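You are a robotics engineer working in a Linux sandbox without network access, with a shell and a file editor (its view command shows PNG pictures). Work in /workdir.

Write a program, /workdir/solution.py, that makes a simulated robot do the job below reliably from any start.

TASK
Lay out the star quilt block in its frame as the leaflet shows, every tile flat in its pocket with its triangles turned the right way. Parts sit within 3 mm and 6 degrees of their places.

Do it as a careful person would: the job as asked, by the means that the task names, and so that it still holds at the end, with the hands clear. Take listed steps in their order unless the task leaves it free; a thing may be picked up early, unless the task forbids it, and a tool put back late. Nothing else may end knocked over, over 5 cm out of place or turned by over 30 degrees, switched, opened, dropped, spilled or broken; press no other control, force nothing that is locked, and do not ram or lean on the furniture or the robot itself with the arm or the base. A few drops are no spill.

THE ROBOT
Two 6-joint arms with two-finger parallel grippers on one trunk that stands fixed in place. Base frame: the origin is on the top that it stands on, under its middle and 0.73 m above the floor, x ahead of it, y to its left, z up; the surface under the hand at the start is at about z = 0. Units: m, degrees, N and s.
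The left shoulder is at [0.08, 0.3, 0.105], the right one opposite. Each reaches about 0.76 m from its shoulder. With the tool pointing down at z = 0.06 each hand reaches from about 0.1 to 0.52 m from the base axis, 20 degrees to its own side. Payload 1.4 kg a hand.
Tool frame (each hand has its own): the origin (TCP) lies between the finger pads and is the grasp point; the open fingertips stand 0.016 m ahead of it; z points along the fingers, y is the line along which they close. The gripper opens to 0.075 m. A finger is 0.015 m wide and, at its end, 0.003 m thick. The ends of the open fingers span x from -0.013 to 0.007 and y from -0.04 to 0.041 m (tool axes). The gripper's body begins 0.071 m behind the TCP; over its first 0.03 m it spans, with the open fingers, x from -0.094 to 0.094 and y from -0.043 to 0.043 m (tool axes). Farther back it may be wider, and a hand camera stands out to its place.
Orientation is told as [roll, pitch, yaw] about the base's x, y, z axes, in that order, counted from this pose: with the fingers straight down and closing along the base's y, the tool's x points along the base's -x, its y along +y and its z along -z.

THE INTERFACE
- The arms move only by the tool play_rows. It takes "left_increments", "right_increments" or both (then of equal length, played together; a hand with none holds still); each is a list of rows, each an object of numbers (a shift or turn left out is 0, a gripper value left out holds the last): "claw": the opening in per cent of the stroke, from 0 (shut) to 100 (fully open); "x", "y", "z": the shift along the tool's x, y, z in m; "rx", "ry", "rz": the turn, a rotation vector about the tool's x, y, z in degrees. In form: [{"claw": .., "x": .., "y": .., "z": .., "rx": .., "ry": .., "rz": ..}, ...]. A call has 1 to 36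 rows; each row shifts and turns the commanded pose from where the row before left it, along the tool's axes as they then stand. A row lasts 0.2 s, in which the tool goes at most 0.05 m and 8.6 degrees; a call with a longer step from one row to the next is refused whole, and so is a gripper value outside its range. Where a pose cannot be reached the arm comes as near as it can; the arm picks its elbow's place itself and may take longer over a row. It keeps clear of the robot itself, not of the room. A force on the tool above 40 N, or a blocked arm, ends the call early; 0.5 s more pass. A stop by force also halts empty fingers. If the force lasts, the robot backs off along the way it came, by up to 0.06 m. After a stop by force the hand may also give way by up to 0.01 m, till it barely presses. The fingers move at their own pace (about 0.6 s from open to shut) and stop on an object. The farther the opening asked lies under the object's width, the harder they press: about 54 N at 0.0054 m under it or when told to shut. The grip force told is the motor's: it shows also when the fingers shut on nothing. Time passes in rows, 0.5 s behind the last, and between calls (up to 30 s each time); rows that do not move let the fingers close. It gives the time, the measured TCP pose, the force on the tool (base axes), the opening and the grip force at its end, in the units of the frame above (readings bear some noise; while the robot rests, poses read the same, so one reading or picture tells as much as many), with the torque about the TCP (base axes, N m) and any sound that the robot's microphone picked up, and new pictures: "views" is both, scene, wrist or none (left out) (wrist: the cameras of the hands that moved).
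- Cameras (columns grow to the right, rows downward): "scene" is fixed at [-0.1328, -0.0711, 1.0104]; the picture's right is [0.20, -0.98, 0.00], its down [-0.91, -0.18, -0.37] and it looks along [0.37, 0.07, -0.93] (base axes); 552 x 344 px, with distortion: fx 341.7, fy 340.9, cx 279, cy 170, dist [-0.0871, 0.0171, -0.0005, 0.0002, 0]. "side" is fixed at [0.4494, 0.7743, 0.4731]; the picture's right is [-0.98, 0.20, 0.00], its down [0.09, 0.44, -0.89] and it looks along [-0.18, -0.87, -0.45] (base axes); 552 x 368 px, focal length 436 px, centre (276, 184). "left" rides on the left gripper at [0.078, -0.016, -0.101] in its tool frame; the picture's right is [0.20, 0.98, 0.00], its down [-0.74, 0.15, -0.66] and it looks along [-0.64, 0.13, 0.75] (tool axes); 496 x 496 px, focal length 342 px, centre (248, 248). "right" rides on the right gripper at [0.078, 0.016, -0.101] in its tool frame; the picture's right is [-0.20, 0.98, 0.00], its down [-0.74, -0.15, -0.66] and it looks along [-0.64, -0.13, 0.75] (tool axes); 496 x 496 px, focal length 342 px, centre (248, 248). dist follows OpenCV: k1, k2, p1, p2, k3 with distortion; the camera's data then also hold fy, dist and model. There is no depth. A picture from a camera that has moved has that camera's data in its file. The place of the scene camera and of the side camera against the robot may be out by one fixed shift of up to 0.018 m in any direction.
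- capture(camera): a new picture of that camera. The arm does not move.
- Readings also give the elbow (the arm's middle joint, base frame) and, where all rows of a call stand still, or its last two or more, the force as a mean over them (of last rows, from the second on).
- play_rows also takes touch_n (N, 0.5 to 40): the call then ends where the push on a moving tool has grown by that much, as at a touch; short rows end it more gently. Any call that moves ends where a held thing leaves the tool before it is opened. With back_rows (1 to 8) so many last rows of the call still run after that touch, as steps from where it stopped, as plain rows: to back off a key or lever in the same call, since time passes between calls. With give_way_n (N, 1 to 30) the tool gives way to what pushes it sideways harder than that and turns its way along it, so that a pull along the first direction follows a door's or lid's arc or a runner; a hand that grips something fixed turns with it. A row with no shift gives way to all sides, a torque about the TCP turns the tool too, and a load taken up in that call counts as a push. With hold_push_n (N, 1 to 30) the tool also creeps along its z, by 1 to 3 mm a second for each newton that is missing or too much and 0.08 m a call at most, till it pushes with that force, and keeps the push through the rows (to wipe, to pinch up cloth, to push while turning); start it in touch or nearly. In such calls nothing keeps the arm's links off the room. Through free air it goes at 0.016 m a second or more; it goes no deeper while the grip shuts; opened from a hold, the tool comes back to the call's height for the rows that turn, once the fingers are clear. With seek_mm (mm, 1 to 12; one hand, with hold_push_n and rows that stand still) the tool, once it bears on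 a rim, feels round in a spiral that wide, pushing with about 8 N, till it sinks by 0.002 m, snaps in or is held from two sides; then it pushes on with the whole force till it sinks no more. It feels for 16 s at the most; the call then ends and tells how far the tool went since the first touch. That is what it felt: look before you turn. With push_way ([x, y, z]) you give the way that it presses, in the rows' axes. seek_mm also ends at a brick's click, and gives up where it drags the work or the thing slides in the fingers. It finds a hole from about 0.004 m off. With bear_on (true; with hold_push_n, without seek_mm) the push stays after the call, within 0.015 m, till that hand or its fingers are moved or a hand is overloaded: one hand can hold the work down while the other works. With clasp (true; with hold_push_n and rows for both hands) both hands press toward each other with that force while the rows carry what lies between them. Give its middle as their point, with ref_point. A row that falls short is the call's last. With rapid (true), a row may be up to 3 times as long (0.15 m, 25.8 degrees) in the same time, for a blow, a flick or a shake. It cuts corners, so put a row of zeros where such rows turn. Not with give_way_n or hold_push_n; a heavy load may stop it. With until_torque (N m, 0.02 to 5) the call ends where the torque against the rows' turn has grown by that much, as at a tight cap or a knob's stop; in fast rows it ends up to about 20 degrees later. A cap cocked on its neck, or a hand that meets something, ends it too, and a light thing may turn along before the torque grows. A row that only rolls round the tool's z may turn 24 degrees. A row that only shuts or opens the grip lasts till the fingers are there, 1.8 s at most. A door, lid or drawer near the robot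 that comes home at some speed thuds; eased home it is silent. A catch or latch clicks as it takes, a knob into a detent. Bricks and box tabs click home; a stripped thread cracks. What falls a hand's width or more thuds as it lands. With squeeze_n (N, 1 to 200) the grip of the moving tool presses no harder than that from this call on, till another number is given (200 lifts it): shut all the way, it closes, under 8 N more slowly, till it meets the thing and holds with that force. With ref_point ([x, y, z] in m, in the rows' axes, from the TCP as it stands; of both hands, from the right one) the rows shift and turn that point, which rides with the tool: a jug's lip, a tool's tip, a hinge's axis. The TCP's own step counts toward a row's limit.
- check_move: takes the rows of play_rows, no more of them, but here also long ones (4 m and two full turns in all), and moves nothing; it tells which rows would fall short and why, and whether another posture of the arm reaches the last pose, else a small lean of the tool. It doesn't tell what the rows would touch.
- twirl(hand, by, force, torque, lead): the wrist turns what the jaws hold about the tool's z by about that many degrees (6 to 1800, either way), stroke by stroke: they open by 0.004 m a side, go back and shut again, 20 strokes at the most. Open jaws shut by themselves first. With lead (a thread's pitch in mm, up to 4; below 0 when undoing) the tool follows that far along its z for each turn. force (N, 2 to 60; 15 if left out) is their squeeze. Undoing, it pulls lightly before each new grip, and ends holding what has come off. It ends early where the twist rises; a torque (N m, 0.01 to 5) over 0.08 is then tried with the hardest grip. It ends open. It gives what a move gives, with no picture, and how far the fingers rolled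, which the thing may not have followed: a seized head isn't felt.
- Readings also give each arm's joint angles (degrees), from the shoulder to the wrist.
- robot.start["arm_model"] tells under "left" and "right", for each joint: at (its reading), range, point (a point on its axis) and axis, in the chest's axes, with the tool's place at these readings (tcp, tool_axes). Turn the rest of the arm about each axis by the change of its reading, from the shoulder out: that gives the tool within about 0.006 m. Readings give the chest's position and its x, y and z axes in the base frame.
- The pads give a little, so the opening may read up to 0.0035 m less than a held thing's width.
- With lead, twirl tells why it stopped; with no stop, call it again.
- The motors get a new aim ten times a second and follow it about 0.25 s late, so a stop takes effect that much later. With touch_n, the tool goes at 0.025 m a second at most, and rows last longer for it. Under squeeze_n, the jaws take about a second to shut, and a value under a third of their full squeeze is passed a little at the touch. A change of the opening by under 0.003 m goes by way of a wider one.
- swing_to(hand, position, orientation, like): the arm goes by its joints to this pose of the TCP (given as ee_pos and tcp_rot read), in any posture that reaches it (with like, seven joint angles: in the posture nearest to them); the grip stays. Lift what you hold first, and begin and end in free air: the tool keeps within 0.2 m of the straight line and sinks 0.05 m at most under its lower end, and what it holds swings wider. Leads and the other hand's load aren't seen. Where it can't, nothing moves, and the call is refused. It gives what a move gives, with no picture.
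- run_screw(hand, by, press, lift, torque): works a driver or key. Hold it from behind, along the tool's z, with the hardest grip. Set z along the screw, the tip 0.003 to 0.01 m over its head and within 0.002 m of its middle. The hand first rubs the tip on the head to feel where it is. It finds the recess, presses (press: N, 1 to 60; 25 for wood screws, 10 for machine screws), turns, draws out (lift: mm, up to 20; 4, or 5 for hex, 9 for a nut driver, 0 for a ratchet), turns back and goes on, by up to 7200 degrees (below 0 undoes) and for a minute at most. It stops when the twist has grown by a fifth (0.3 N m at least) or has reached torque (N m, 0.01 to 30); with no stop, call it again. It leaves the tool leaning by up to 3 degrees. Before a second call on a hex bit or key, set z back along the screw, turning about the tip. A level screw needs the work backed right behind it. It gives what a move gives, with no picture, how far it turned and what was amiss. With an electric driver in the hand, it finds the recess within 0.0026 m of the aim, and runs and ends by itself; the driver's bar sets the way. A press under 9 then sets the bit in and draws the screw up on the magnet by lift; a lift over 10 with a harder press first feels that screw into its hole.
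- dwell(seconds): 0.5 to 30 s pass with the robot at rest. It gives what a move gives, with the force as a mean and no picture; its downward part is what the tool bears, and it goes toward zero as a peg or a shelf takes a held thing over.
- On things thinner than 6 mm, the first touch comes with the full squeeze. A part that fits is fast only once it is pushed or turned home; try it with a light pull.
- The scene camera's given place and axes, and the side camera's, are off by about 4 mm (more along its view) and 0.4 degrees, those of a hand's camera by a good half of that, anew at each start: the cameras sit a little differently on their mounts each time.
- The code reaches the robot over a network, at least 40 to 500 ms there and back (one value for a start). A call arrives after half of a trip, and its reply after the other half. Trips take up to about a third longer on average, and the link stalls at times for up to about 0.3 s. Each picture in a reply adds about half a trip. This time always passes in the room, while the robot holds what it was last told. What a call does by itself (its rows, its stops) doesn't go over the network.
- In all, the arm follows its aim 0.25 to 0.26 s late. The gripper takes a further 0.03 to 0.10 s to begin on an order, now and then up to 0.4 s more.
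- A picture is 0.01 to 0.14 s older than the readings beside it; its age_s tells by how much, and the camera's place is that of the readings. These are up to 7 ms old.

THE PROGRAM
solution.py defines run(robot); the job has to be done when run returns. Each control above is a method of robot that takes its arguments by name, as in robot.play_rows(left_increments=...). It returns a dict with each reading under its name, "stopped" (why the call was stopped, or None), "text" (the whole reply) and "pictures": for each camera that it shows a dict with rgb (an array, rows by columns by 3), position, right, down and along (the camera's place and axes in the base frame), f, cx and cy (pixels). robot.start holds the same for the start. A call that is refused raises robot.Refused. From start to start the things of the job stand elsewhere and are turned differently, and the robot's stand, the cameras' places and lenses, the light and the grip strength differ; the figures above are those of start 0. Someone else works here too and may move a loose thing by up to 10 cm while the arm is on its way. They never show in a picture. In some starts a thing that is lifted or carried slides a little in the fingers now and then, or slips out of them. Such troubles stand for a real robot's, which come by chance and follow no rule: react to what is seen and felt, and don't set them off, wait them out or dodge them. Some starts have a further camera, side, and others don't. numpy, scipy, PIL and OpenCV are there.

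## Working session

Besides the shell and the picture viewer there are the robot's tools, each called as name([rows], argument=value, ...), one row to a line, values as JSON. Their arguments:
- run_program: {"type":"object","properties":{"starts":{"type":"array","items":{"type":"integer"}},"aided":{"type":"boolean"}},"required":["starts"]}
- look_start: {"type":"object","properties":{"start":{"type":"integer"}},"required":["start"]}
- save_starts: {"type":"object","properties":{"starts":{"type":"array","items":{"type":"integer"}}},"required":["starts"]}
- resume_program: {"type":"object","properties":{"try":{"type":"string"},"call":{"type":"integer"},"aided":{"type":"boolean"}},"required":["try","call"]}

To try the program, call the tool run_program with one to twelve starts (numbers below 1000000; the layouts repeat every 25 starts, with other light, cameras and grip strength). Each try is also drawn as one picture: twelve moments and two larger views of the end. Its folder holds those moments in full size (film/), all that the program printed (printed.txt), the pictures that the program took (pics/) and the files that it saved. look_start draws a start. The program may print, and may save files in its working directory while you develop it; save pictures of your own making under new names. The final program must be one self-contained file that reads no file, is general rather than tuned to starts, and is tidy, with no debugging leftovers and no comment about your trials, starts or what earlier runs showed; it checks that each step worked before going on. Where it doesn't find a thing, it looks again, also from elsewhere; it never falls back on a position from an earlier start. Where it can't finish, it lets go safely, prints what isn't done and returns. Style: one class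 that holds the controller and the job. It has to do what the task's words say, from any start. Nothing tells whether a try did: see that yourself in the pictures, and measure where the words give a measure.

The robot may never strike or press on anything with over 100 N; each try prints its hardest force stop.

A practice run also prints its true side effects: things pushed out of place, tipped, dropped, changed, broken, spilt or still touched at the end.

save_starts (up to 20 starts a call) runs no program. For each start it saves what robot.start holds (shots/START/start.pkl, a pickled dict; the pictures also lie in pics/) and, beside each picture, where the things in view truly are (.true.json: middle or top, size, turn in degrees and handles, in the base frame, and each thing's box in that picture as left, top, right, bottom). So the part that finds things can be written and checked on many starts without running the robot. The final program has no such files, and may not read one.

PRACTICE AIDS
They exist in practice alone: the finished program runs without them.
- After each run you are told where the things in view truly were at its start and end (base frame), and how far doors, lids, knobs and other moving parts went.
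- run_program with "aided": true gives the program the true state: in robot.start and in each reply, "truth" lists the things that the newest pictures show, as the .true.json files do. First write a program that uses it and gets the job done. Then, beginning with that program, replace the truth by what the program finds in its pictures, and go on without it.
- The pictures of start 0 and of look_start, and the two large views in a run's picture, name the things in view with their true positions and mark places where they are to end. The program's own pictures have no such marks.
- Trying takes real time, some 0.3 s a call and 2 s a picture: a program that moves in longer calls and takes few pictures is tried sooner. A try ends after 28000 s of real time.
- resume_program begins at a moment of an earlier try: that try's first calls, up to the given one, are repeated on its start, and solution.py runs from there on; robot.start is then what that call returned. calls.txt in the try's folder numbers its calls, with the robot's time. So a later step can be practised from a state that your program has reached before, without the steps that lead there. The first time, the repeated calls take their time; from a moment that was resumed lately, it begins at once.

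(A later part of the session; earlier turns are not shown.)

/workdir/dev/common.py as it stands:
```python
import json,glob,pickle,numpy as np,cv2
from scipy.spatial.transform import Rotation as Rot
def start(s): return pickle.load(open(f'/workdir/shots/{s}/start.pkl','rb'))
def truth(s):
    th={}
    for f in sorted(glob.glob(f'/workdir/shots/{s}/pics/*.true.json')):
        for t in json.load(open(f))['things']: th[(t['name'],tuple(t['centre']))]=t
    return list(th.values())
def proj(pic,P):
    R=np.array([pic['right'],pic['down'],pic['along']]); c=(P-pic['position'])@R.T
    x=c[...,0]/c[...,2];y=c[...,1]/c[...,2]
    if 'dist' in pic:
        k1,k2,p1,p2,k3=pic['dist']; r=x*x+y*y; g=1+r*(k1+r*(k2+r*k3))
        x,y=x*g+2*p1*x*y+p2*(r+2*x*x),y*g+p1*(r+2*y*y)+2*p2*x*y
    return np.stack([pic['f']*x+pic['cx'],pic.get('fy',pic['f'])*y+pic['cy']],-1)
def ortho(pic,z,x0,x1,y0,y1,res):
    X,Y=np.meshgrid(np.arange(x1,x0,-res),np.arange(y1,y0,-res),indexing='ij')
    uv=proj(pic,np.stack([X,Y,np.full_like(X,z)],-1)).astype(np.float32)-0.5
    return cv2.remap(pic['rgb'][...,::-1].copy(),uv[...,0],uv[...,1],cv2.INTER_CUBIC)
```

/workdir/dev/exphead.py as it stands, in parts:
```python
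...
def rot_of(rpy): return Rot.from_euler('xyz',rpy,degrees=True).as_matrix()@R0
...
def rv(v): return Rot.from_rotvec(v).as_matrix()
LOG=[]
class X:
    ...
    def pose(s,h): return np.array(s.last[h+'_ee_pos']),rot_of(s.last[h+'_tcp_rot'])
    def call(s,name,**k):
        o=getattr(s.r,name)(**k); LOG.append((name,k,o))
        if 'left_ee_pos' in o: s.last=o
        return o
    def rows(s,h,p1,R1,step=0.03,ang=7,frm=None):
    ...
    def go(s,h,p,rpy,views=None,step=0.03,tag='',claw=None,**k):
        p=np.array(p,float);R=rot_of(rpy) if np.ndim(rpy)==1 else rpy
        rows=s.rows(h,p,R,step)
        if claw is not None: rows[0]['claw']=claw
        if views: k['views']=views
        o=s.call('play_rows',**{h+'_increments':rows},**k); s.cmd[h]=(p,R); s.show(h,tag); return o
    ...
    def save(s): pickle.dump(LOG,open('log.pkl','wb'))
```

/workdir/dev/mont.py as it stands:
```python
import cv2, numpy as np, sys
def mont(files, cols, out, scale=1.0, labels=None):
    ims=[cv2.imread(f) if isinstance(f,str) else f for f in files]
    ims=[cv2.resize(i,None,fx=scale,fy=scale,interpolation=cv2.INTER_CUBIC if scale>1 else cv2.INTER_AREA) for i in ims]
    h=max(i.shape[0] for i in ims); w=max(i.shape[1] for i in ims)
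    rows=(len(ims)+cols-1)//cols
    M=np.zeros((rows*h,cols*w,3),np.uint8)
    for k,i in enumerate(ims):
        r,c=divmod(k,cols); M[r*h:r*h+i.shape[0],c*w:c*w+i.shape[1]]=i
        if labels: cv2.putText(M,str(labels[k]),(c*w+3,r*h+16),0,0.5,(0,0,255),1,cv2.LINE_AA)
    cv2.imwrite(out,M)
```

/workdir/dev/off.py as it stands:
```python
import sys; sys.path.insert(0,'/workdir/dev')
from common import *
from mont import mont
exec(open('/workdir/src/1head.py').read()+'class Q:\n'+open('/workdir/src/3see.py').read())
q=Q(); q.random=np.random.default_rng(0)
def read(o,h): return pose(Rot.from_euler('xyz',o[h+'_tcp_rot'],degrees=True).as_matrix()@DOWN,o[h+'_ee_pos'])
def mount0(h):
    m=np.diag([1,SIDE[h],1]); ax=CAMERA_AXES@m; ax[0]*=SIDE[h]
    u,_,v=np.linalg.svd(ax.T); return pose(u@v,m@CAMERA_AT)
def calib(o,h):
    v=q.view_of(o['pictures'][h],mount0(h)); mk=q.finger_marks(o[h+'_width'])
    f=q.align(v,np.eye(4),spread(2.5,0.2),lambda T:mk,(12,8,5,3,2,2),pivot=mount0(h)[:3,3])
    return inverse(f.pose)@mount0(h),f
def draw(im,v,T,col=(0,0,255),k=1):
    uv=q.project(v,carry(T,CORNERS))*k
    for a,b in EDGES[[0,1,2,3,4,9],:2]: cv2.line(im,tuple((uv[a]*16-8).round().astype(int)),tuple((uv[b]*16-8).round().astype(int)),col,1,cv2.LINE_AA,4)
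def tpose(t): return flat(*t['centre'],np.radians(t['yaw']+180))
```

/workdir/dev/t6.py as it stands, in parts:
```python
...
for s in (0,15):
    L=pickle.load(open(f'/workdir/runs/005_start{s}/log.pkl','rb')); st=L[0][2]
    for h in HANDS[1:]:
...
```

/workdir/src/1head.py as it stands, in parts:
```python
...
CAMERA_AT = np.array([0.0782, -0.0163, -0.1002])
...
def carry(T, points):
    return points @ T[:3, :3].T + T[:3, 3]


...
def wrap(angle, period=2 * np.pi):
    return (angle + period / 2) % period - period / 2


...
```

View /workdir/view/a.png

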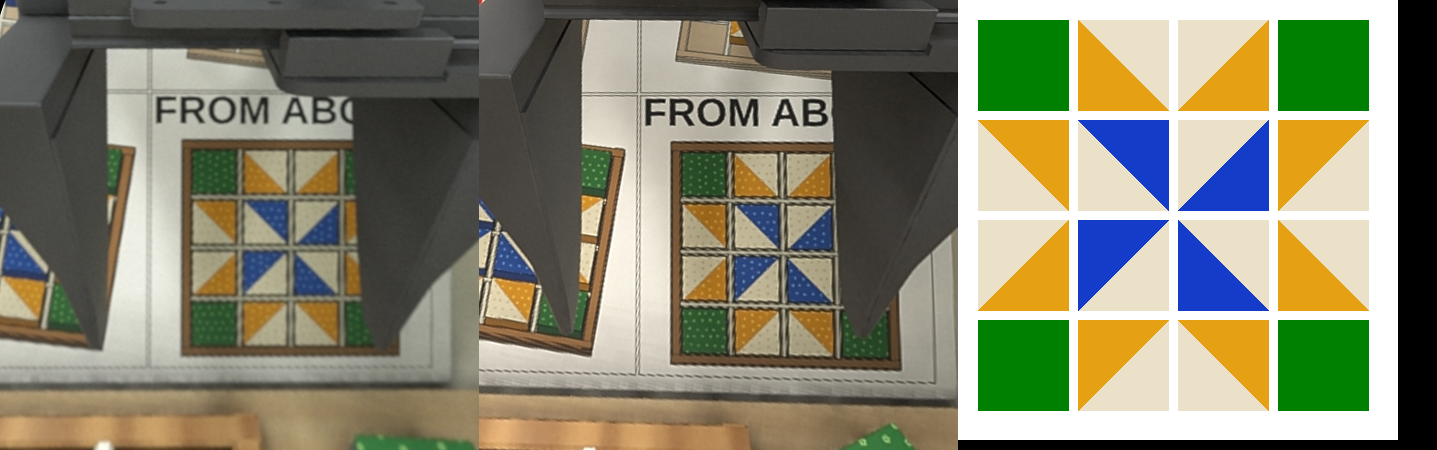

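```bash
cd /workdir; cat > dev/exp6.py <<'E'
def run(robot):
    x=X(robot); h='right'
    def err(tag):
        p,R=x.pose(h); print(tag,'read-cmd',((p-x.cmd[h][0])*1000).round(1),'F',x.last[h+'_ft_force'],x.last['stopped'])
    def quiet(*a,**k): pass
    x.show=quiet
    try:
        x.go(h,[0.25,-0.3,0.10],[0,0,0])
        # self clearance near the own base and near the mast
        for tag,p in (('base',[0.148,-0.3,0.04]),('base2',[0.18,-0.3,0.04]),('mast',[0.12,0.0,0.04])):
            az=np.degrees(np.arctan2(p[1]+0.3,p[0]-0.06))
            for lean in (-20,-10,0,10):
                line=''
                for roll in (-110,-90,-60,-30,0,30,60,90,110):
                    R=rot_of([0,0,az+roll])@rv(np.array([0,np.radians(lean),0]))
                    a=x.rows(h,np.array([0.25,-0.3,0.10]),rot_of([0,0,roll*.5]),step=.2,ang=60)
                    b=x.rows(h,np.array(p),R,step=.03,ang=15,frm=(np.array([0.25,-0.3,0.10]),rot_of([0,0,roll*.5])))
                    o=x.call('check_move',right_increments=a+b)
                    LOG[-1][1]['tag']=(tag,lean,roll)
        # fine positioning by feedback
        rs=np.random.RandomState(0)
        for k in range(5):
            g=np.array([0.30,0.0,0.07])+rs.uniform(-1,1,3)*[.06,.06,.01]; G=rot_of([0,0,rs.uniform(0,90)])
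            x.go(h,g,G); out=[]
            for it in range(6):
                p,R=x.pose(h); out.append(str(((p-g)*1000).round(1)))
                x.go(h,x.cmd[h][0]+g-p,G@R.T@x.cmd[h][1])
            print(' '.join(out))
        # falling short
        x.go(h,[0.40,-0.3,0.10],[0,0,0]); err('before')
        x.go(h,[0.40,-0.3,0.26],[0,0,0]); err('short'); print(x.last['text'][-400:])
        x.go(h,[0.40,-0.3,0.10],[0,0,0]); err('back')
        # pressing on the table with shut fingers
        x.go(h,[0.135,-0.08,0.08],[0,0,70],claw=0)
        for z in (0.03,0.02,0.015,0.01,0.005,0.0,-0.005,-0.01,-0.02,-0.03):
            o=x.go(h,[0.135,-0.08,z],[0,0,70],step=0.005); err('z%.3f'%z)
            if o['stopped']: break
        print(x.last['text'][-300:])
        x.go(h,x.cmd[h][0]+[0,0,0.06],[0,0,70]); err('up')
    finally: x.save()
E
cat dev/exphead.py dev/exp6.py > solution.py
```

```text
(no output)
```

run_program(starts=[13], aided=true)

```text
start 13: the program ran to its end; ended at 72 s after 159 calls; force stops 0; side effects: star gold1 is still touched; picture: runs/006_start13/film.png
truly, at the start (base frame, m): blue pinwheel tile middle [0.137, -0.119, 0.01], turned 5.0 degrees; blue pinwheel tile middle [0.267, -0.245, 0.021], turned 138.0 degrees; blue pinwheel tile middle [0.305, -0.327, 0.021], turned -149.0 degrees; blue pinwheel tile middle [0.382, 0.168, 0.021], turned -91.0 degrees; gold point tile middle [0.222, 0.242, 0.021], turned 0.0 degrees; gold point tile middle [0.394, -0.259, 0.021], turned -18.0 degrees; gold point tile middle [0.198, 0.165, 0.021], turned 33.0 degrees; gold point tile middle [0.287, -0.17, 0.021], turned -143.0 degrees; gold point tile middle [0.155, -0.385, 0.01], turned -171.0 degrees; gold point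 tile middle [0.153, -0.208, 0.017], turned -35.0 degrees; gold point tile middle [0.349, 0.315, 0.021], turned 69.0 degrees; gold point tile middle [0.302, 0.168, 0.021], turned -89.0 degrees; green square tile middle [0.393, 0.231, 0.021], turned 91.0 degrees; green square tile middle [0.382, -0.168, 0.021], turned 177.0 degrees; green square tile middle [0.302, 0.242, 0.021], turned -178.0 degrees; green square tile middle [0.24, 0.332, 0.021], turned 65.0 degrees
truly, at the end (base frame, m): blue pinwheel tile middle [0.137, -0.119, 0.01], turned 5.0 degrees; blue pinwheel tile middle [0.244, -0.298, 0.021], turned 141.0 degrees; blue pinwheel tile middle [0.305, -0.327, 0.021], turned -149.0 degrees; blue pinwheel tile middle [0.382, 0.168, 0.021], turned -91.0 degrees; gold point tile middle [0.222, 0.242, 0.021], turned 0.0 degrees; gold point tile middle [0.284, -0.104, 0.021], turned 0.0 degrees; gold point tile middle [0.2, 0.179, 0.021], turned 29.0 degrees; gold point tile middle [0.25, -0.164, 0.021], turned -112.0 degrees; gold point tile middle [0.155, -0.385, 0.01], turned -171.0 degrees; gold point tile middle [0.153, -0.208, 0.017], turned -35.0 degrees; gold point tile middle [0.349, 0.315, 0.021], turned 69.0 degrees; gold point tile middle [0.302, 0.169, 0.021], turned -89.0 degrees; green square tile middle [0.393, 0.231, 0.021], turned 91.0 degrees; green square tile middle [0.38, -0.136, 0.021], turned 131.0 degrees; green square tile middle [0.302, 0.242, 0.021], turned -178.0 degrees; green square tile middle [0.24, 0.332, 0.021], turned 65.0 degrees
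[ 0.6 -0.9 -0.5] [1.7 1.9 0.8] [-0.4 -1.2 -2.8] [-0.6 -0.2 -0.6] [-0.1  0.8  0.1] [-0.5 -0.1  0.3]
[-0.4 -0.8 -0.1] [-0.1 -1.1 -1.2] [ 0.6  0.1 -1.1] [ 0.1  0.4 -0.8] [ 0.2  0.2 -0.3] [ 0.7 -0.4  0. ]
[-1.1 -1.7  1.7] [ 0.8  0.1 -0. ] [-0.   1.  -0.2] [1.6 0.9 0.2] [-1.5 -0.1 -2. ] [-0.6  0.2 -1.8]
[ 0.2 -3.  -0. ] [1.2 1.8 2.4] [-0.4 -0.4 -0.9] [-1.  -0.1  0.1] [-0.7 -0.5 -0.3] [0.  0.3 1. ]
[ 1.4 -2.2 -2. ] [-0.   1.7  0.9] [ 0.2 -0.   1. ] [-0.7  0.2  0.2] [-0.3 -0.1 -0.9] [-0.6 -0.9 -1. ]
before read-cmd [ 0.7 -0.9  0.8] F [-2.2, -0.2, -1.7] None
short read-cmd [   0.7   -1.3 -106.8] F [-6.8, 1.0, -4.2] None
s: [-0.1, 25.9, 0.0, 66.0, 87.5, 90.2, -0.2]
right_elbow: [0.1949, -0.2999, 0.342]
right hand out of reach, approached as far as the arm can: row 3 (row 3: joint 4 at its end (1 is at the shoulder); short by 0.028 m and 0.0 degrees)
right joints allow a turn about the tool's z of: [120.0, -120.0]
chest position: [-0.0001, -0.0, 0.105]
chest axes: [[1.0, 0.0, 0.0], [0.0, 1.0, 0.0], [0.0, 0.0, 1.0]]
back read-cmd [  0.2  -1.3 -57.6] F [2.2, -2.6, 25.7] None
z0.030 read-cmd [163.8 -32.1  10.5] F [-8.0, 0.7, 21.0] None
z0.020 read-cmd [172.3 -32.9  18.7] F [-10.1, 1.1, 24.1] None
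z0.015 read-cmd [174.  -33.7  21.9] F [-11.7, 1.4, 25.8] None
z0.010 read-cmd [193.3 -32.9  26.9] F [-3.1, 0.5, 19.2] None
z0.005 read-cmd [196.4 -32.3  29. ] F [-2.8, 1.3, 24.3] None
z0.000 read-cmd [197.1 -32.6  33.3] F [-4.2, -0.1, 24.9] None
z-0.005 read-cmd [199.5 -32.9  34.3] F [-5.8, 0.3, 27.1] None
z-0.010 read-cmd [202.4 -33.   37.7] F [-8.2, -2.3, 26.7] None
z-0.020 read-cmd [209.1 -32.4  44. ] F [-7.9, -1.8, 29.0] None
z-0.030 read-cmd [214.9 -33.3  50. ] F [-8.7, -1.1, 31.2] None
3
right_joint angles: [54.8, 15.1, 0.0, 127.7, 14.0, 134.0, -25.9]
right_elbow: [0.111, -0.2282, 0.36]
right joints allow a turn about the tool's z of: [150.0, -100.0]
chest position: [-0.0001, -0.0, 0.105]
chest axes: [[1.0, 0.0, 0.0003], [0.0, 1.0, -0.0001], [-0.0003, 0.0001, 1.0]]
stops so far: 1
up read-cmd [179.9 -27.9  -2.5] F [5.5, -1.7, 4.8] None
```

View /workdir/runs/006_start13/film.png

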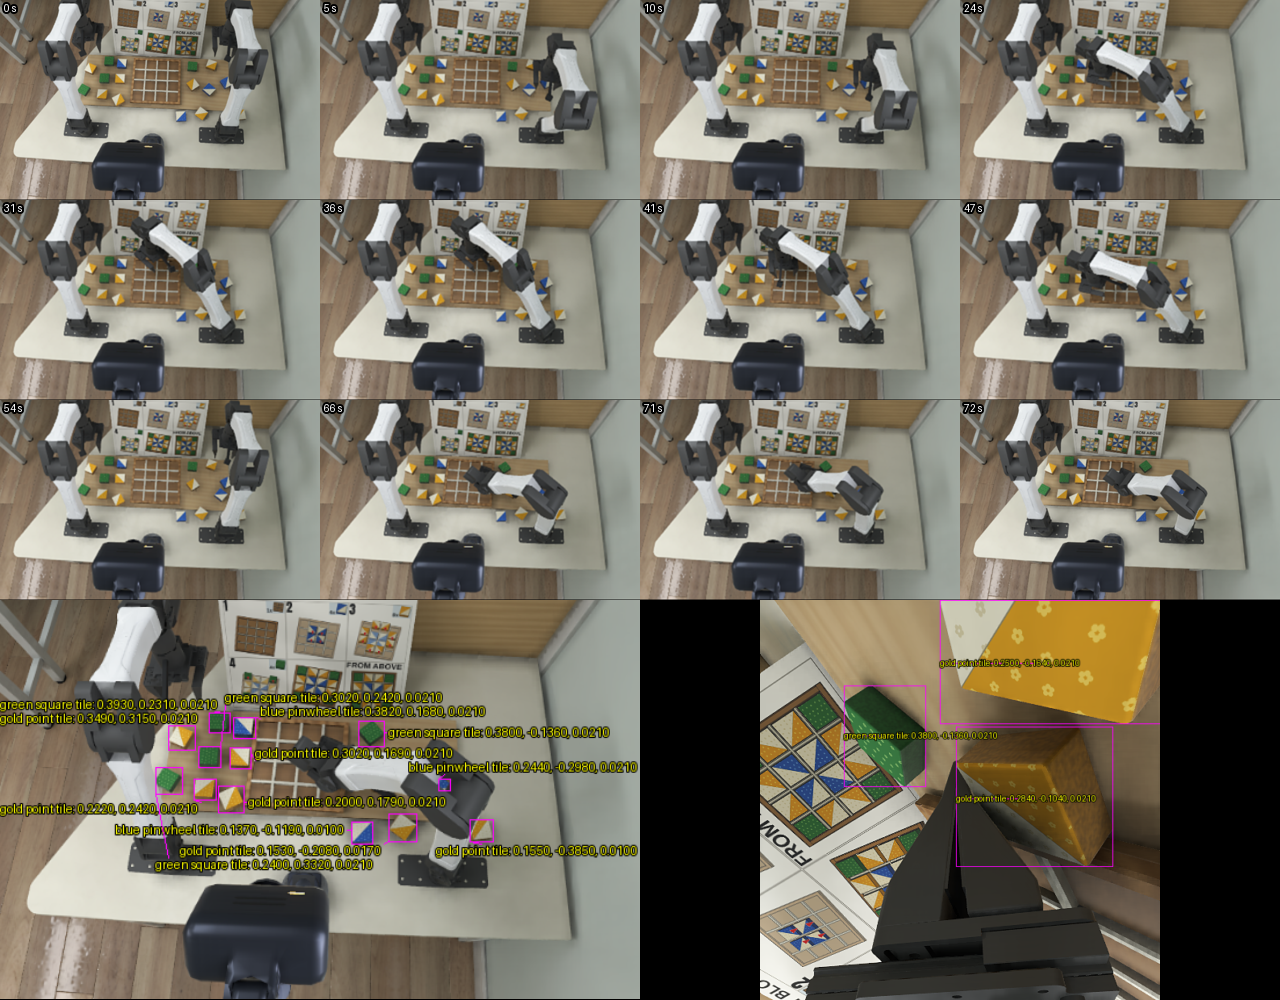

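```bash
cd /workdir; python - <<'E'
import pickle,re
L=pickle.load(open('runs/006_start13/log.pkl','rb'))
C=[(k['tag'],o) for n,k,o in L if n=='check_move']
print(C[4][1].keys())
print(C[4][1]['text']); print(C[-1][1]['text'])
last=None
for t,o in C:
    if t[:2]!=last: print(); print(t[:2],end=' '); last=t[:2]
    m=re.findall(r'short by ([\d.]+) m and ([\d.]+)',o['text'])
    print(m[-1] if m else 'ok',end=' ')
print()
print(set(re.sub(r'[\d.]+','#',x) for t,o in C for x in re.findall(r'row \d+: ([^;]*);',o['text'])))
for n,k,o in L[-14:-9]: print(o['clock'],o['stopped'],[l for l in o['text'].split('\n') if not re.match('left|right_|chest|clock|right joints',l)])
print([k for k in L[-13][2].keys()])
print([k for k in L[-14][2].keys()])
E
```

```text
dict_keys(['stopped', 'text', 'right hand would fall short', 'truth', 'pictures'])
right hand would fall short: row 3, 4, 5 (row 3: the arm would meet the robot's body; short by 0.016 m and 3.0 degrees; no clear posture reaches the last pose from here)
right hand would fall short: row 13 (row 13: the arm would meet the robot's body; short by 0.019 m and 8.0 degrees; no clear posture reaches the last pose from here; it does with the tool turned by [-12.0, 9.0, -2.0] degrees about the base axes)

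('base', -20) ('0.015', '7.0') ('0.019', '8.0') ('0.008', '2.0') ('0.021', '4.0') ('0.016', '3.0') ('0.015', '3.0') ('0.01', '3.0') ('0.02', '8.0') ('0.014', '7.0') 
('base', -10) ('0.017', '8.0') ('0.017', '7.0') ('0.005', '1.0') ('0.012', '2.0') ('0.008', '1.0') ('0.008', '1.0') ('0.007', '2.0') ('0.017', '7.0') ('0.015', '7.0') 
('base', 0) ('0.018', '8.0') ('0.015', '6.0') ('0.028', '8.0') ok ('0.029', '0.0') ('0.032', '4.0') ('0.029', '8.0') ('0.015', '6.0') ('0.016', '7.0') 
('base', 10) ('0.018', '8.0') ('0.013', '5.0') ('0.022', '6.0') ok ('0.018', '1.0') ('0.021', '3.0') ('0.022', '6.0') ('0.013', '5.0') ('0.016', '7.0') 
('base2', -20) ('0.012', '8.0') ('0.017', '9.0') ('0.013', '5.0') ok ('0.006', '1.0') ('0.004', '1.0') ('0.016', '6.0') ('0.017', '9.0') ('0.013', '8.0') 
('base2', -10) ('0.015', '10.0') ('0.017', '9.0') ('0.007', '2.0') ok ('0.022', '2.0') ('0.022', '4.0') ('0.009', '3.0') ('0.016', '8.0') ('0.015', '10.0') 
('base2', 0) ('0.017', '11.0') ('0.016', '8.0') ok ok ('0.012', '0.0') ('0.012', '2.0') ok ('0.013', '7.0') ('0.017', '10.0') 
('base2', 10) ('0.017', '11.0') ('0.012', '6.0') ok ok ('0.02', '2.0') ('0.021', '4.0') ok ('0.01', '6.0') ('0.017', '10.0') 
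('mast', -20) ok ok ('0.017', '3.0') ok ok ok ok ok ok 
('mast', -10) ok ok ('0.005', '1.0') ok ok ok ok ok ok 
('mast', 0) ok ok ok ok ok ok ('0.028', '9.0') ok ok 
('mast', 10) ok ok ok ok ok ok ('0.023', '8.0') ('0.008', '3.0') ('0.019', '8.0') 
{"the arm would meet the robot's body"}
55.2 None ['right hand out of reach, approached as far as the arm can: row 3 (row 3: joint 4 at its end (1 is at the shoulder); short by 0.028 m and 0.0 degrees)']
57.0 None []
60.2 stopped in row 12 (right hand): the arm was blocked (hand on something outside); the commanded pose is now the measured one ['stops so far: 1', 'stopped in row 12 (right hand): the arm was blocked (hand on something outside); the commanded pose is now the measured one']
62.8 None ['stops so far: 1']
63.8 None ['stops so far: 1']
['stopped', 'text', 'clock', 'left_ee_pos', 'left_tcp_rot', 'left_ft_force', 'left_torque', 'left_width', 'left_finger_force', 'left_joint angles', 'left_elbow', 'right_ee_pos', 'right_tcp_rot', 'right_ft_force', 'right_torque', 'right_width', 'right_finger_force', 'right_joint angles', 'right_elbow', "right joints allow a turn about the tool's z of", 'chest position', 'chest axes', 'truth', 'pictures']
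['stopped', 'text', 'clock', 'left_ee_pos', 'left_tcp_rot', 'left_ft_force', 'left_torque', 'left_width', 'left_finger_force', 'left_joint angles', 'left_elbow', 'right_ee_pos', 'right_tcp_rot', 'right_ft_force', 'right_torque', 'right_width', 'right_finger_force', 'right_joint angles', 'right_elbow', 'right hand out of reach, approached as far as the arm can', "right joints allow a turn about the tool's z of", 'chest position', 'chest axes', 'truth', 'pictures']
```

```bash
cd /workdir/dev
python - <<'E'
from off import *
FY=pickle.load(open('fy.pkl','rb'))
for s in range(25):
    out=[]
    for t in truth(s):
        x,y,z=t['centre']; sg=np.sign(y); r=np.hypot(x-.06,y-.3*sg); az=np.degrees(np.arctan2(y-.3*sg,x-.06))
        if r<0.125: out.append('%s r%.3f az%.0f roll%.0f t%.0f'%('LR'[int(sg<0)],r,az,wrap(t['yaw']-az,90),t['tilt']))
        if np.hypot(x-.03,y)<0.125: out.append('mast(%.3f,%.3f)'%(x,y))
        if x>0.43: out.append('far(%.3f,%.3f)'%(x,y-FY[s]))
    print(s,'; '.join(out))
E
cat > exp7.py <<'E'
def run(robot):
    x=X(robot); h='right'; x.show=lambda *a,**k:0
    try:
        x.go(h,[0.28,-0.3,0.09],[0,0,0],claw=77)
        for z in (0.032,0.08):
          for r in (0.085,0.10,0.12,0.145):
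            for lean in (-30,-15,0,15,30):
                for roll in range(-120,121,15):
                    if z>0.05 and lean in (-30,30): continue
                    R=rot_of([0,0,roll])@rv(np.array([0,np.radians(lean),0]))
                    m=np.array([0.28,-0.3,z])
                    a=x.rows(h,m,R,step=.2,ang=40)
                    b=x.rows(h,np.array([0.06+r,-0.3,z]),R,step=.05,frm=(m,R))
                    o=robot.check_move(right_increments=a+b)
                    LOG.append((z,r,lean,roll,len(a),len(b),o['text']))
    finally: x.save()
E
cat exphead.py exp7.py > ../solution.py
```

```text
0 R r0.088 az4 roll31 t12; far(0.477,0.246)
1 mast(0.126,0.048)
2 mast(0.141,0.051)
3 far(0.458,0.260)
4 mast(0.132,0.005)
5 mast(0.135,-0.007); mast(0.133,0.069)
6 far(0.469,-0.287); far(0.446,0.246)
7 mast(0.134,0.010)
8 far(0.457,-0.270)
9 far(0.444,-0.279); far(0.444,0.254)
10 mast(0.128,0.012)
11 mast(0.136,0.015)
12 mast(0.137,0.001)
13 
14 
15 R r0.123 az39 roll20 t15; L r0.098 az-29 roll40 t0
16 
17 far(0.475,-0.277); far(0.455,0.290)
18 mast(0.138,-0.055)
19 mast(0.145,-0.035)
20 L r0.096 az19 roll24 t13; L r0.095 az-33 roll42 t0
21 mast(0.147,-0.009)
22 R r0.105 az33 roll-31 t0
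23 R r0.098 az33 roll-35 t0
24 mast(0.153,0.010)
```

run_program(starts=[13], aided=true)

```text
start 13: the program ran to its end; ended at 67 s after 545 calls; force stops 0; side effects: none; picture: runs/007_start13/film.png
truly, at the start (base frame, m): blue pinwheel tile middle [0.137, -0.119, 0.01], turned 5.0 degrees; blue pinwheel tile middle [0.267, -0.245, 0.021], turned 138.0 degrees; blue pinwheel tile middle [0.305, -0.327, 0.021], turned -149.0 degrees; blue pinwheel tile middle [0.382, 0.168, 0.021], turned -91.0 degrees; gold point tile middle [0.222, 0.242, 0.021], turned 0.0 degrees; gold point tile middle [0.394, -0.259, 0.021], turned -18.0 degrees; gold point tile middle [0.198, 0.165, 0.021], turned 33.0 degrees; gold point tile middle [0.287, -0.17, 0.021], turned -143.0 degrees; gold point tile middle [0.155, -0.385, 0.01], turned -171.0 degrees; gold point tile middle [0.153, -0.208, 0.017], turned -35.0 degrees; gold point tile middle [0.349, 0.315, 0.021], turned 69.0 degrees; gold point tile middle [0.302, 0.168, 0.021], turned -89.0 degrees; green square tile middle [0.393, 0.231, 0.021], turned 91.0 degrees; green square tile middle [0.382, -0.168, 0.021], turned 177.0 degrees; green square tile middle [0.302, 0.242, 0.021], turned -178.0 degrees; green square tile middle [0.24, 0.332, 0.021], turned 65.0 degrees
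truly, at the end (base frame, m): blue pinwheel tile middle [0.137, -0.119, 0.01], turned 5.0 degrees; blue pinwheel tile middle [0.267, -0.245, 0.021], turned 138.0 degrees; blue pinwheel tile middle [0.305, -0.327, 0.021], turned -149.0 degrees; blue pinwheel tile middle [0.382, 0.168, 0.021], turned -91.0 degrees; gold point tile middle [0.222, 0.242, 0.021], turned 0.0 degrees; gold point tile middle [0.394, -0.259, 0.021], turned -18.0 degrees; gold point tile middle [0.198, 0.165, 0.021], turned 33.0 degrees; gold point tile middle [0.287, -0.17, 0.021], turned -143.0 degrees; gold point tile middle [0.155, -0.385, 0.01], turned -171.0 degrees; gold point tile middle [0.153, -0.208, 0.017], turned -35.0 degrees; gold point tile middle [0.349, 0.315, 0.021], turned 69.0 degrees; gold point tile middle [0.302, 0.168, 0.021], turned -89.0 degrees; green square tile middle [0.393, 0.231, 0.021], turned 91.0 degrees; green square tile middle [0.382, -0.168, 0.021], turned 177.0 degrees; green square tile middle [0.302, 0.242, 0.021], turned -178.0 degrees; green square tile middle [0.24, 0.332, 0.021], turned 65.0 degrees
```

```bash
cd /workdir; python - <<'E'
import pickle,re
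L=[l for l in pickle.load(open('runs/007_start13/log.pkl','rb')) if len(l)==7]
last=None
print(' '*22+''.join('%5d'%r for r in range(-120,121,15)))
for z,r,lean,roll,na,nb,t in L:
    if (z,r,lean)!=last: print(); print('z%.3f r%.3f lean%4d'%(z,r,lean),end=' '); last=(z,r,lean)
    m=re.search(r'short: row ([\d, ]+)',t)
    if not m: c='.'
    else:
        rows=[int(k) for k in m.group(1).replace(',',' ').split()]
        c=('B' if 'body' in t else 'J' if 'joint' in t else '?')+('' if rows[0]>na else 'a')
        if rows[-1]<na+nb: c=c.lower()
    print('%5s'%c,end='')
print(); print(set(re.sub(r'[\d.]+','#',x) for l in L for x in re.findall(r'row \d+: ([^;]*);',l[-1])))
print([l[-1] for l in L if 'short' not in l[-1]][0])
E
```

```text
                       -120 -105  -90  -75  -60  -45  -30  -15    0   15   30   45   60   75   90  105  120

z0.032 r0.085 lean -30    Ja    J    B    B    B    B    B    B    B    B    B    B    B    B    B    J   Ja
z0.032 r0.085 lean -15    Ja    B    B    B    B    B    B    B    B    B    B    B    B    B    B    B    J
z0.032 r0.085 lean   0     B    B    B    B    B    B    B    B    B    B    B    B    B    B    B    B    B
z0.032 r0.085 lean  15     B    B    B    B    B    .    .    B    B    B    B    B    B    B    B    B    B
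z0.032 r0.085 lean  30     B    B    B    B    .    .    .    .    B    B    B    B    B    B    B    B    B
z0.032 r0.100 lean -30    Ja    J    B    B    B    B    B    B    B    B    B    B    B    B    B    J   Ja
z0.032 r0.100 lean -15    Ja    B    B    B    B    B    B    B    B    B    B    B    B    B    B    B    J
z0.032 r0.100 lean   0     B    B    B    B    B    .    .    B    B    B    B    B    B    B    B    B    B
z0.032 r0.100 lean  15     B    B    B    B    .    .    .    B    B    B    B    B    .    B    B    B    B
z0.032 r0.100 lean  30     B    B    B    .    .    .    .    .    .    B    .    B    .    .    B    B    B
z0.032 r0.120 lean -30    Ja    J    .    B    B    B    .    B    B    B    B    B    B    B    .    J   Ja
z0.032 r0.120 lean -15    Ja    B    .    B    B    .    .    B    B    B    B    B    B    B    .    B    J
z0.032 r0.120 lean   0     B    B    .    .    .    .    .    B    B    B    B    .    .    .    .    B    B
z0.032 r0.120 lean  15     B    B    .    .    .    .    .    .    B    B    B    .    .    .    .    B    B
z0.032 r0.120 lean  30     B    B    .    .    .    .    .    .    .    .    .    .    .    .    .    B    B
z0.032 r0.145 lean -30    Ja    J    .    .    .    .    .    B    B    B    B    .    .    .    .    J   Ja
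z0.032 r0.145 lean -15    Ja    .    .    .    .    .    .    B    B    B    B    .    .    .    .    .    J
z0.032 r0.145 lean   0     .    .    .    .    .    .    .    .    B    B    B    .    .    .    .    .    .
z0.032 r0.145 lean  15     .    .    .    .    .    .    .    .    .    .    .    .    .    .    .    .    .
z0.032 r0.145 lean  30     .    .    .    .    .    .    .    .    .    .    .    .    .    .    .    .    B
z0.080 r0.085 lean -15    Ja    B    B    B    B    B    B    B    B    B    B    B    B    B    B    B    J
z0.080 r0.085 lean   0     B    B    B    B    B    B    B    .    B    B    B    B    B    B    B    B    B
z0.080 r0.085 lean  15     B    B    B    B    B    B    .    .    B    B    B    B    B    B    B    B    B
z0.080 r0.100 lean -15    Ja    B    B    B    B    B    .    B    B    B    B    B    B    B    B    B    J
z0.080 r0.100 lean   0     B    B    B    B    B    .    .    .    B    B    B    .    B    B    B    B    B
z0.080 r0.100 lean  15     B    B    B    B    .    .    .    .    B    B    .    .    .    B    B    B    B
z0.080 r0.120 lean -15    Ja    .    .    .    .    .    .    .    B    B    B    .    .    .    .    .    J
z0.080 r0.120 lean   0     B    .    .    .    .    .    .    .    B    B    B    .    .    .    .    .    B
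z0.080 r0.120 lean  15     B    .    .    .    .    .    .    .    .    .    .    .    .    .    .    .    B
z0.080 r0.145 lean -15    Ja    .    .    .    .    .    .    .    B    B    B    .    .    .    .    .    J
z0.080 r0.145 lean   0     .    .    .    .    .    .    .    .    .    .    .    .    .    .    .    .    .
z0.080 r0.145 lean  15     .    .    .    .    .    .    .    .    .    .    .    .    .    .    .    .    .
{"the arm would meet the robot's body", 'joint # at its end (# is at the shoulder)'}
every row is in reach
```

```bash
cd /workdir/dev; cat > t9.py <<'E'
from off import *
def box(x0,x1,y,z0,z1): return np.array([[a,b,c] for a in (x0,x1) for b in (-y,y) for c in (z0,z1)])*1e-3
B=[box(-94,9,43,-101,-71)]
ims=[]
L=pickle.load(open('/workdir/runs/005_start0/log.pkl','rb'))
for o,cam,h,w in ((start(0),'side','left',130),(start(3),'scene','left',60),(start(1),'side','left',130),(L[-1][2],'scene','left',60)):
    p=o['pictures'][cam]; T=read(o,h); c=proj(p,carry(T,np.array([-.03,0,-.08]))); k=500/(2*w)
    Mx=np.array([[k,0,250-k*c[0]],[0,k,250-k*c[1]]]); im=cv2.warpAffine(np.clip(p['rgb'][...,::-1]**0.7*5.3,0,255).astype(np.uint8),Mx,(500,500),flags=cv2.INTER_CUBIC)
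    for b in B:
        uv=(proj(p,carry(T,b))-.5)@Mx[:,:2].T+Mx[:,2]
        for i in range(8):
            for j in range(i):
                if bin(i^j).count('1')==1: cv2.line(im,tuple(uv[i].astype(int)),tuple(uv[j].astype(int)),(0,0,255),1)
    for pt in ([0,.0375,.0155],[0,-.0375,.0155],CAMERA_AT):
        cv2.circle(im,tuple(((proj(p,carry(T,np.array(pt)))-.5)@Mx[:,:2].T+Mx[:,2]).astype(int)),3,(0,255,0),-1)
    ims.append(im)
mont(ims,2,'../view/a.png')
E
python t9.py
```

```text
(no output)
```

View /workdir/view/a.png

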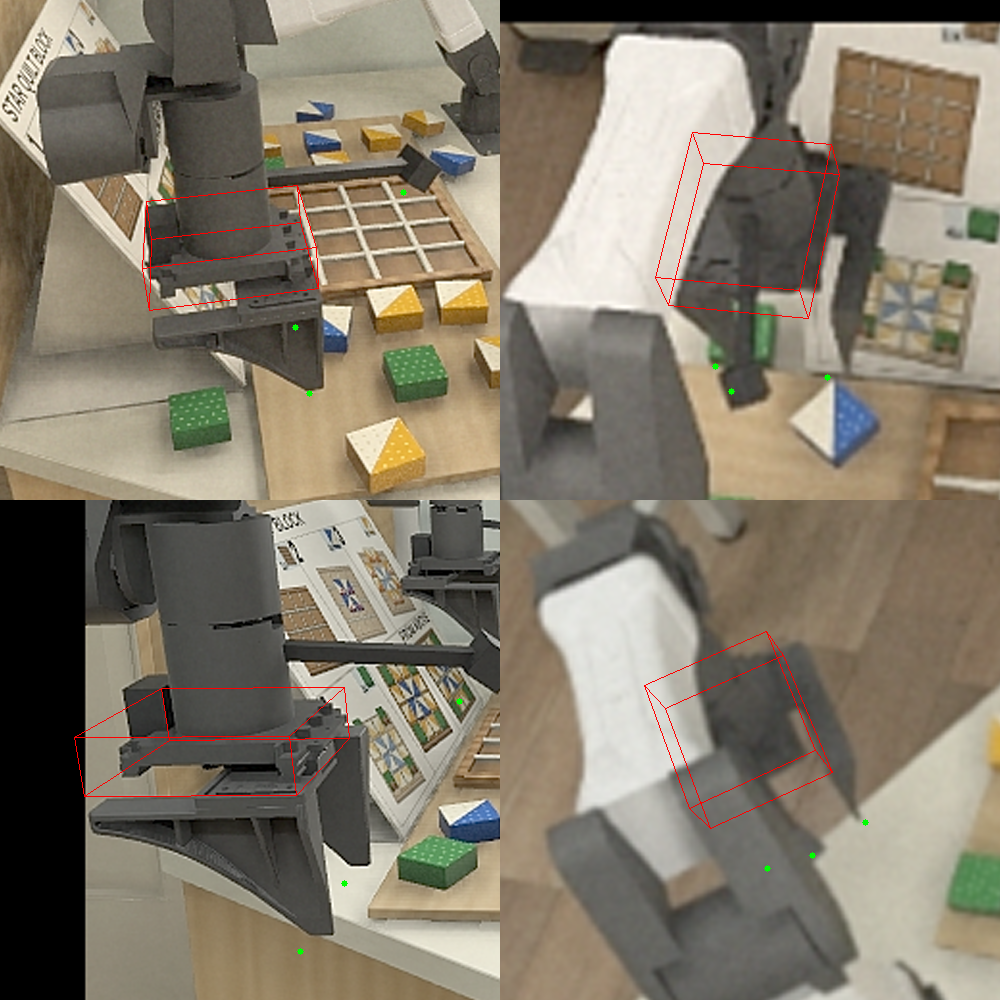

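```bash
cd /workdir/dev; cat > t10.py <<'E'
from off import *
ims=[]
for s in (0,1,3,23):
    L=pickle.load(open(f'/workdir/runs/005_start{s}/log.pkl','rb'))
    im=ortho(L[-1][2]['pictures']['scene'],0,-0.15,0.75,-0.85,0.75,0.002)
    for y in np.arange(-.8,.8,.1): c=int((0.75-y)/.002); cv2.line(im,(c,0),(c,8),(0,0,255)); cv2.putText(im,'%.1f'%y,(c-12,20),0,.35,(0,0,255))
    for x in np.arange(-.1,.75,.1): r=int((0.75-x)/.002); cv2.line(im,(790,r),(800,r),(0,0,255)); cv2.putText(im,'%.1f'%x,(765,r+3),0,.35,(0,0,255))
    ims.append(im)
mont(ims,2,'../view/a.png')
E
python t10.py
```

```text
(no output)
```

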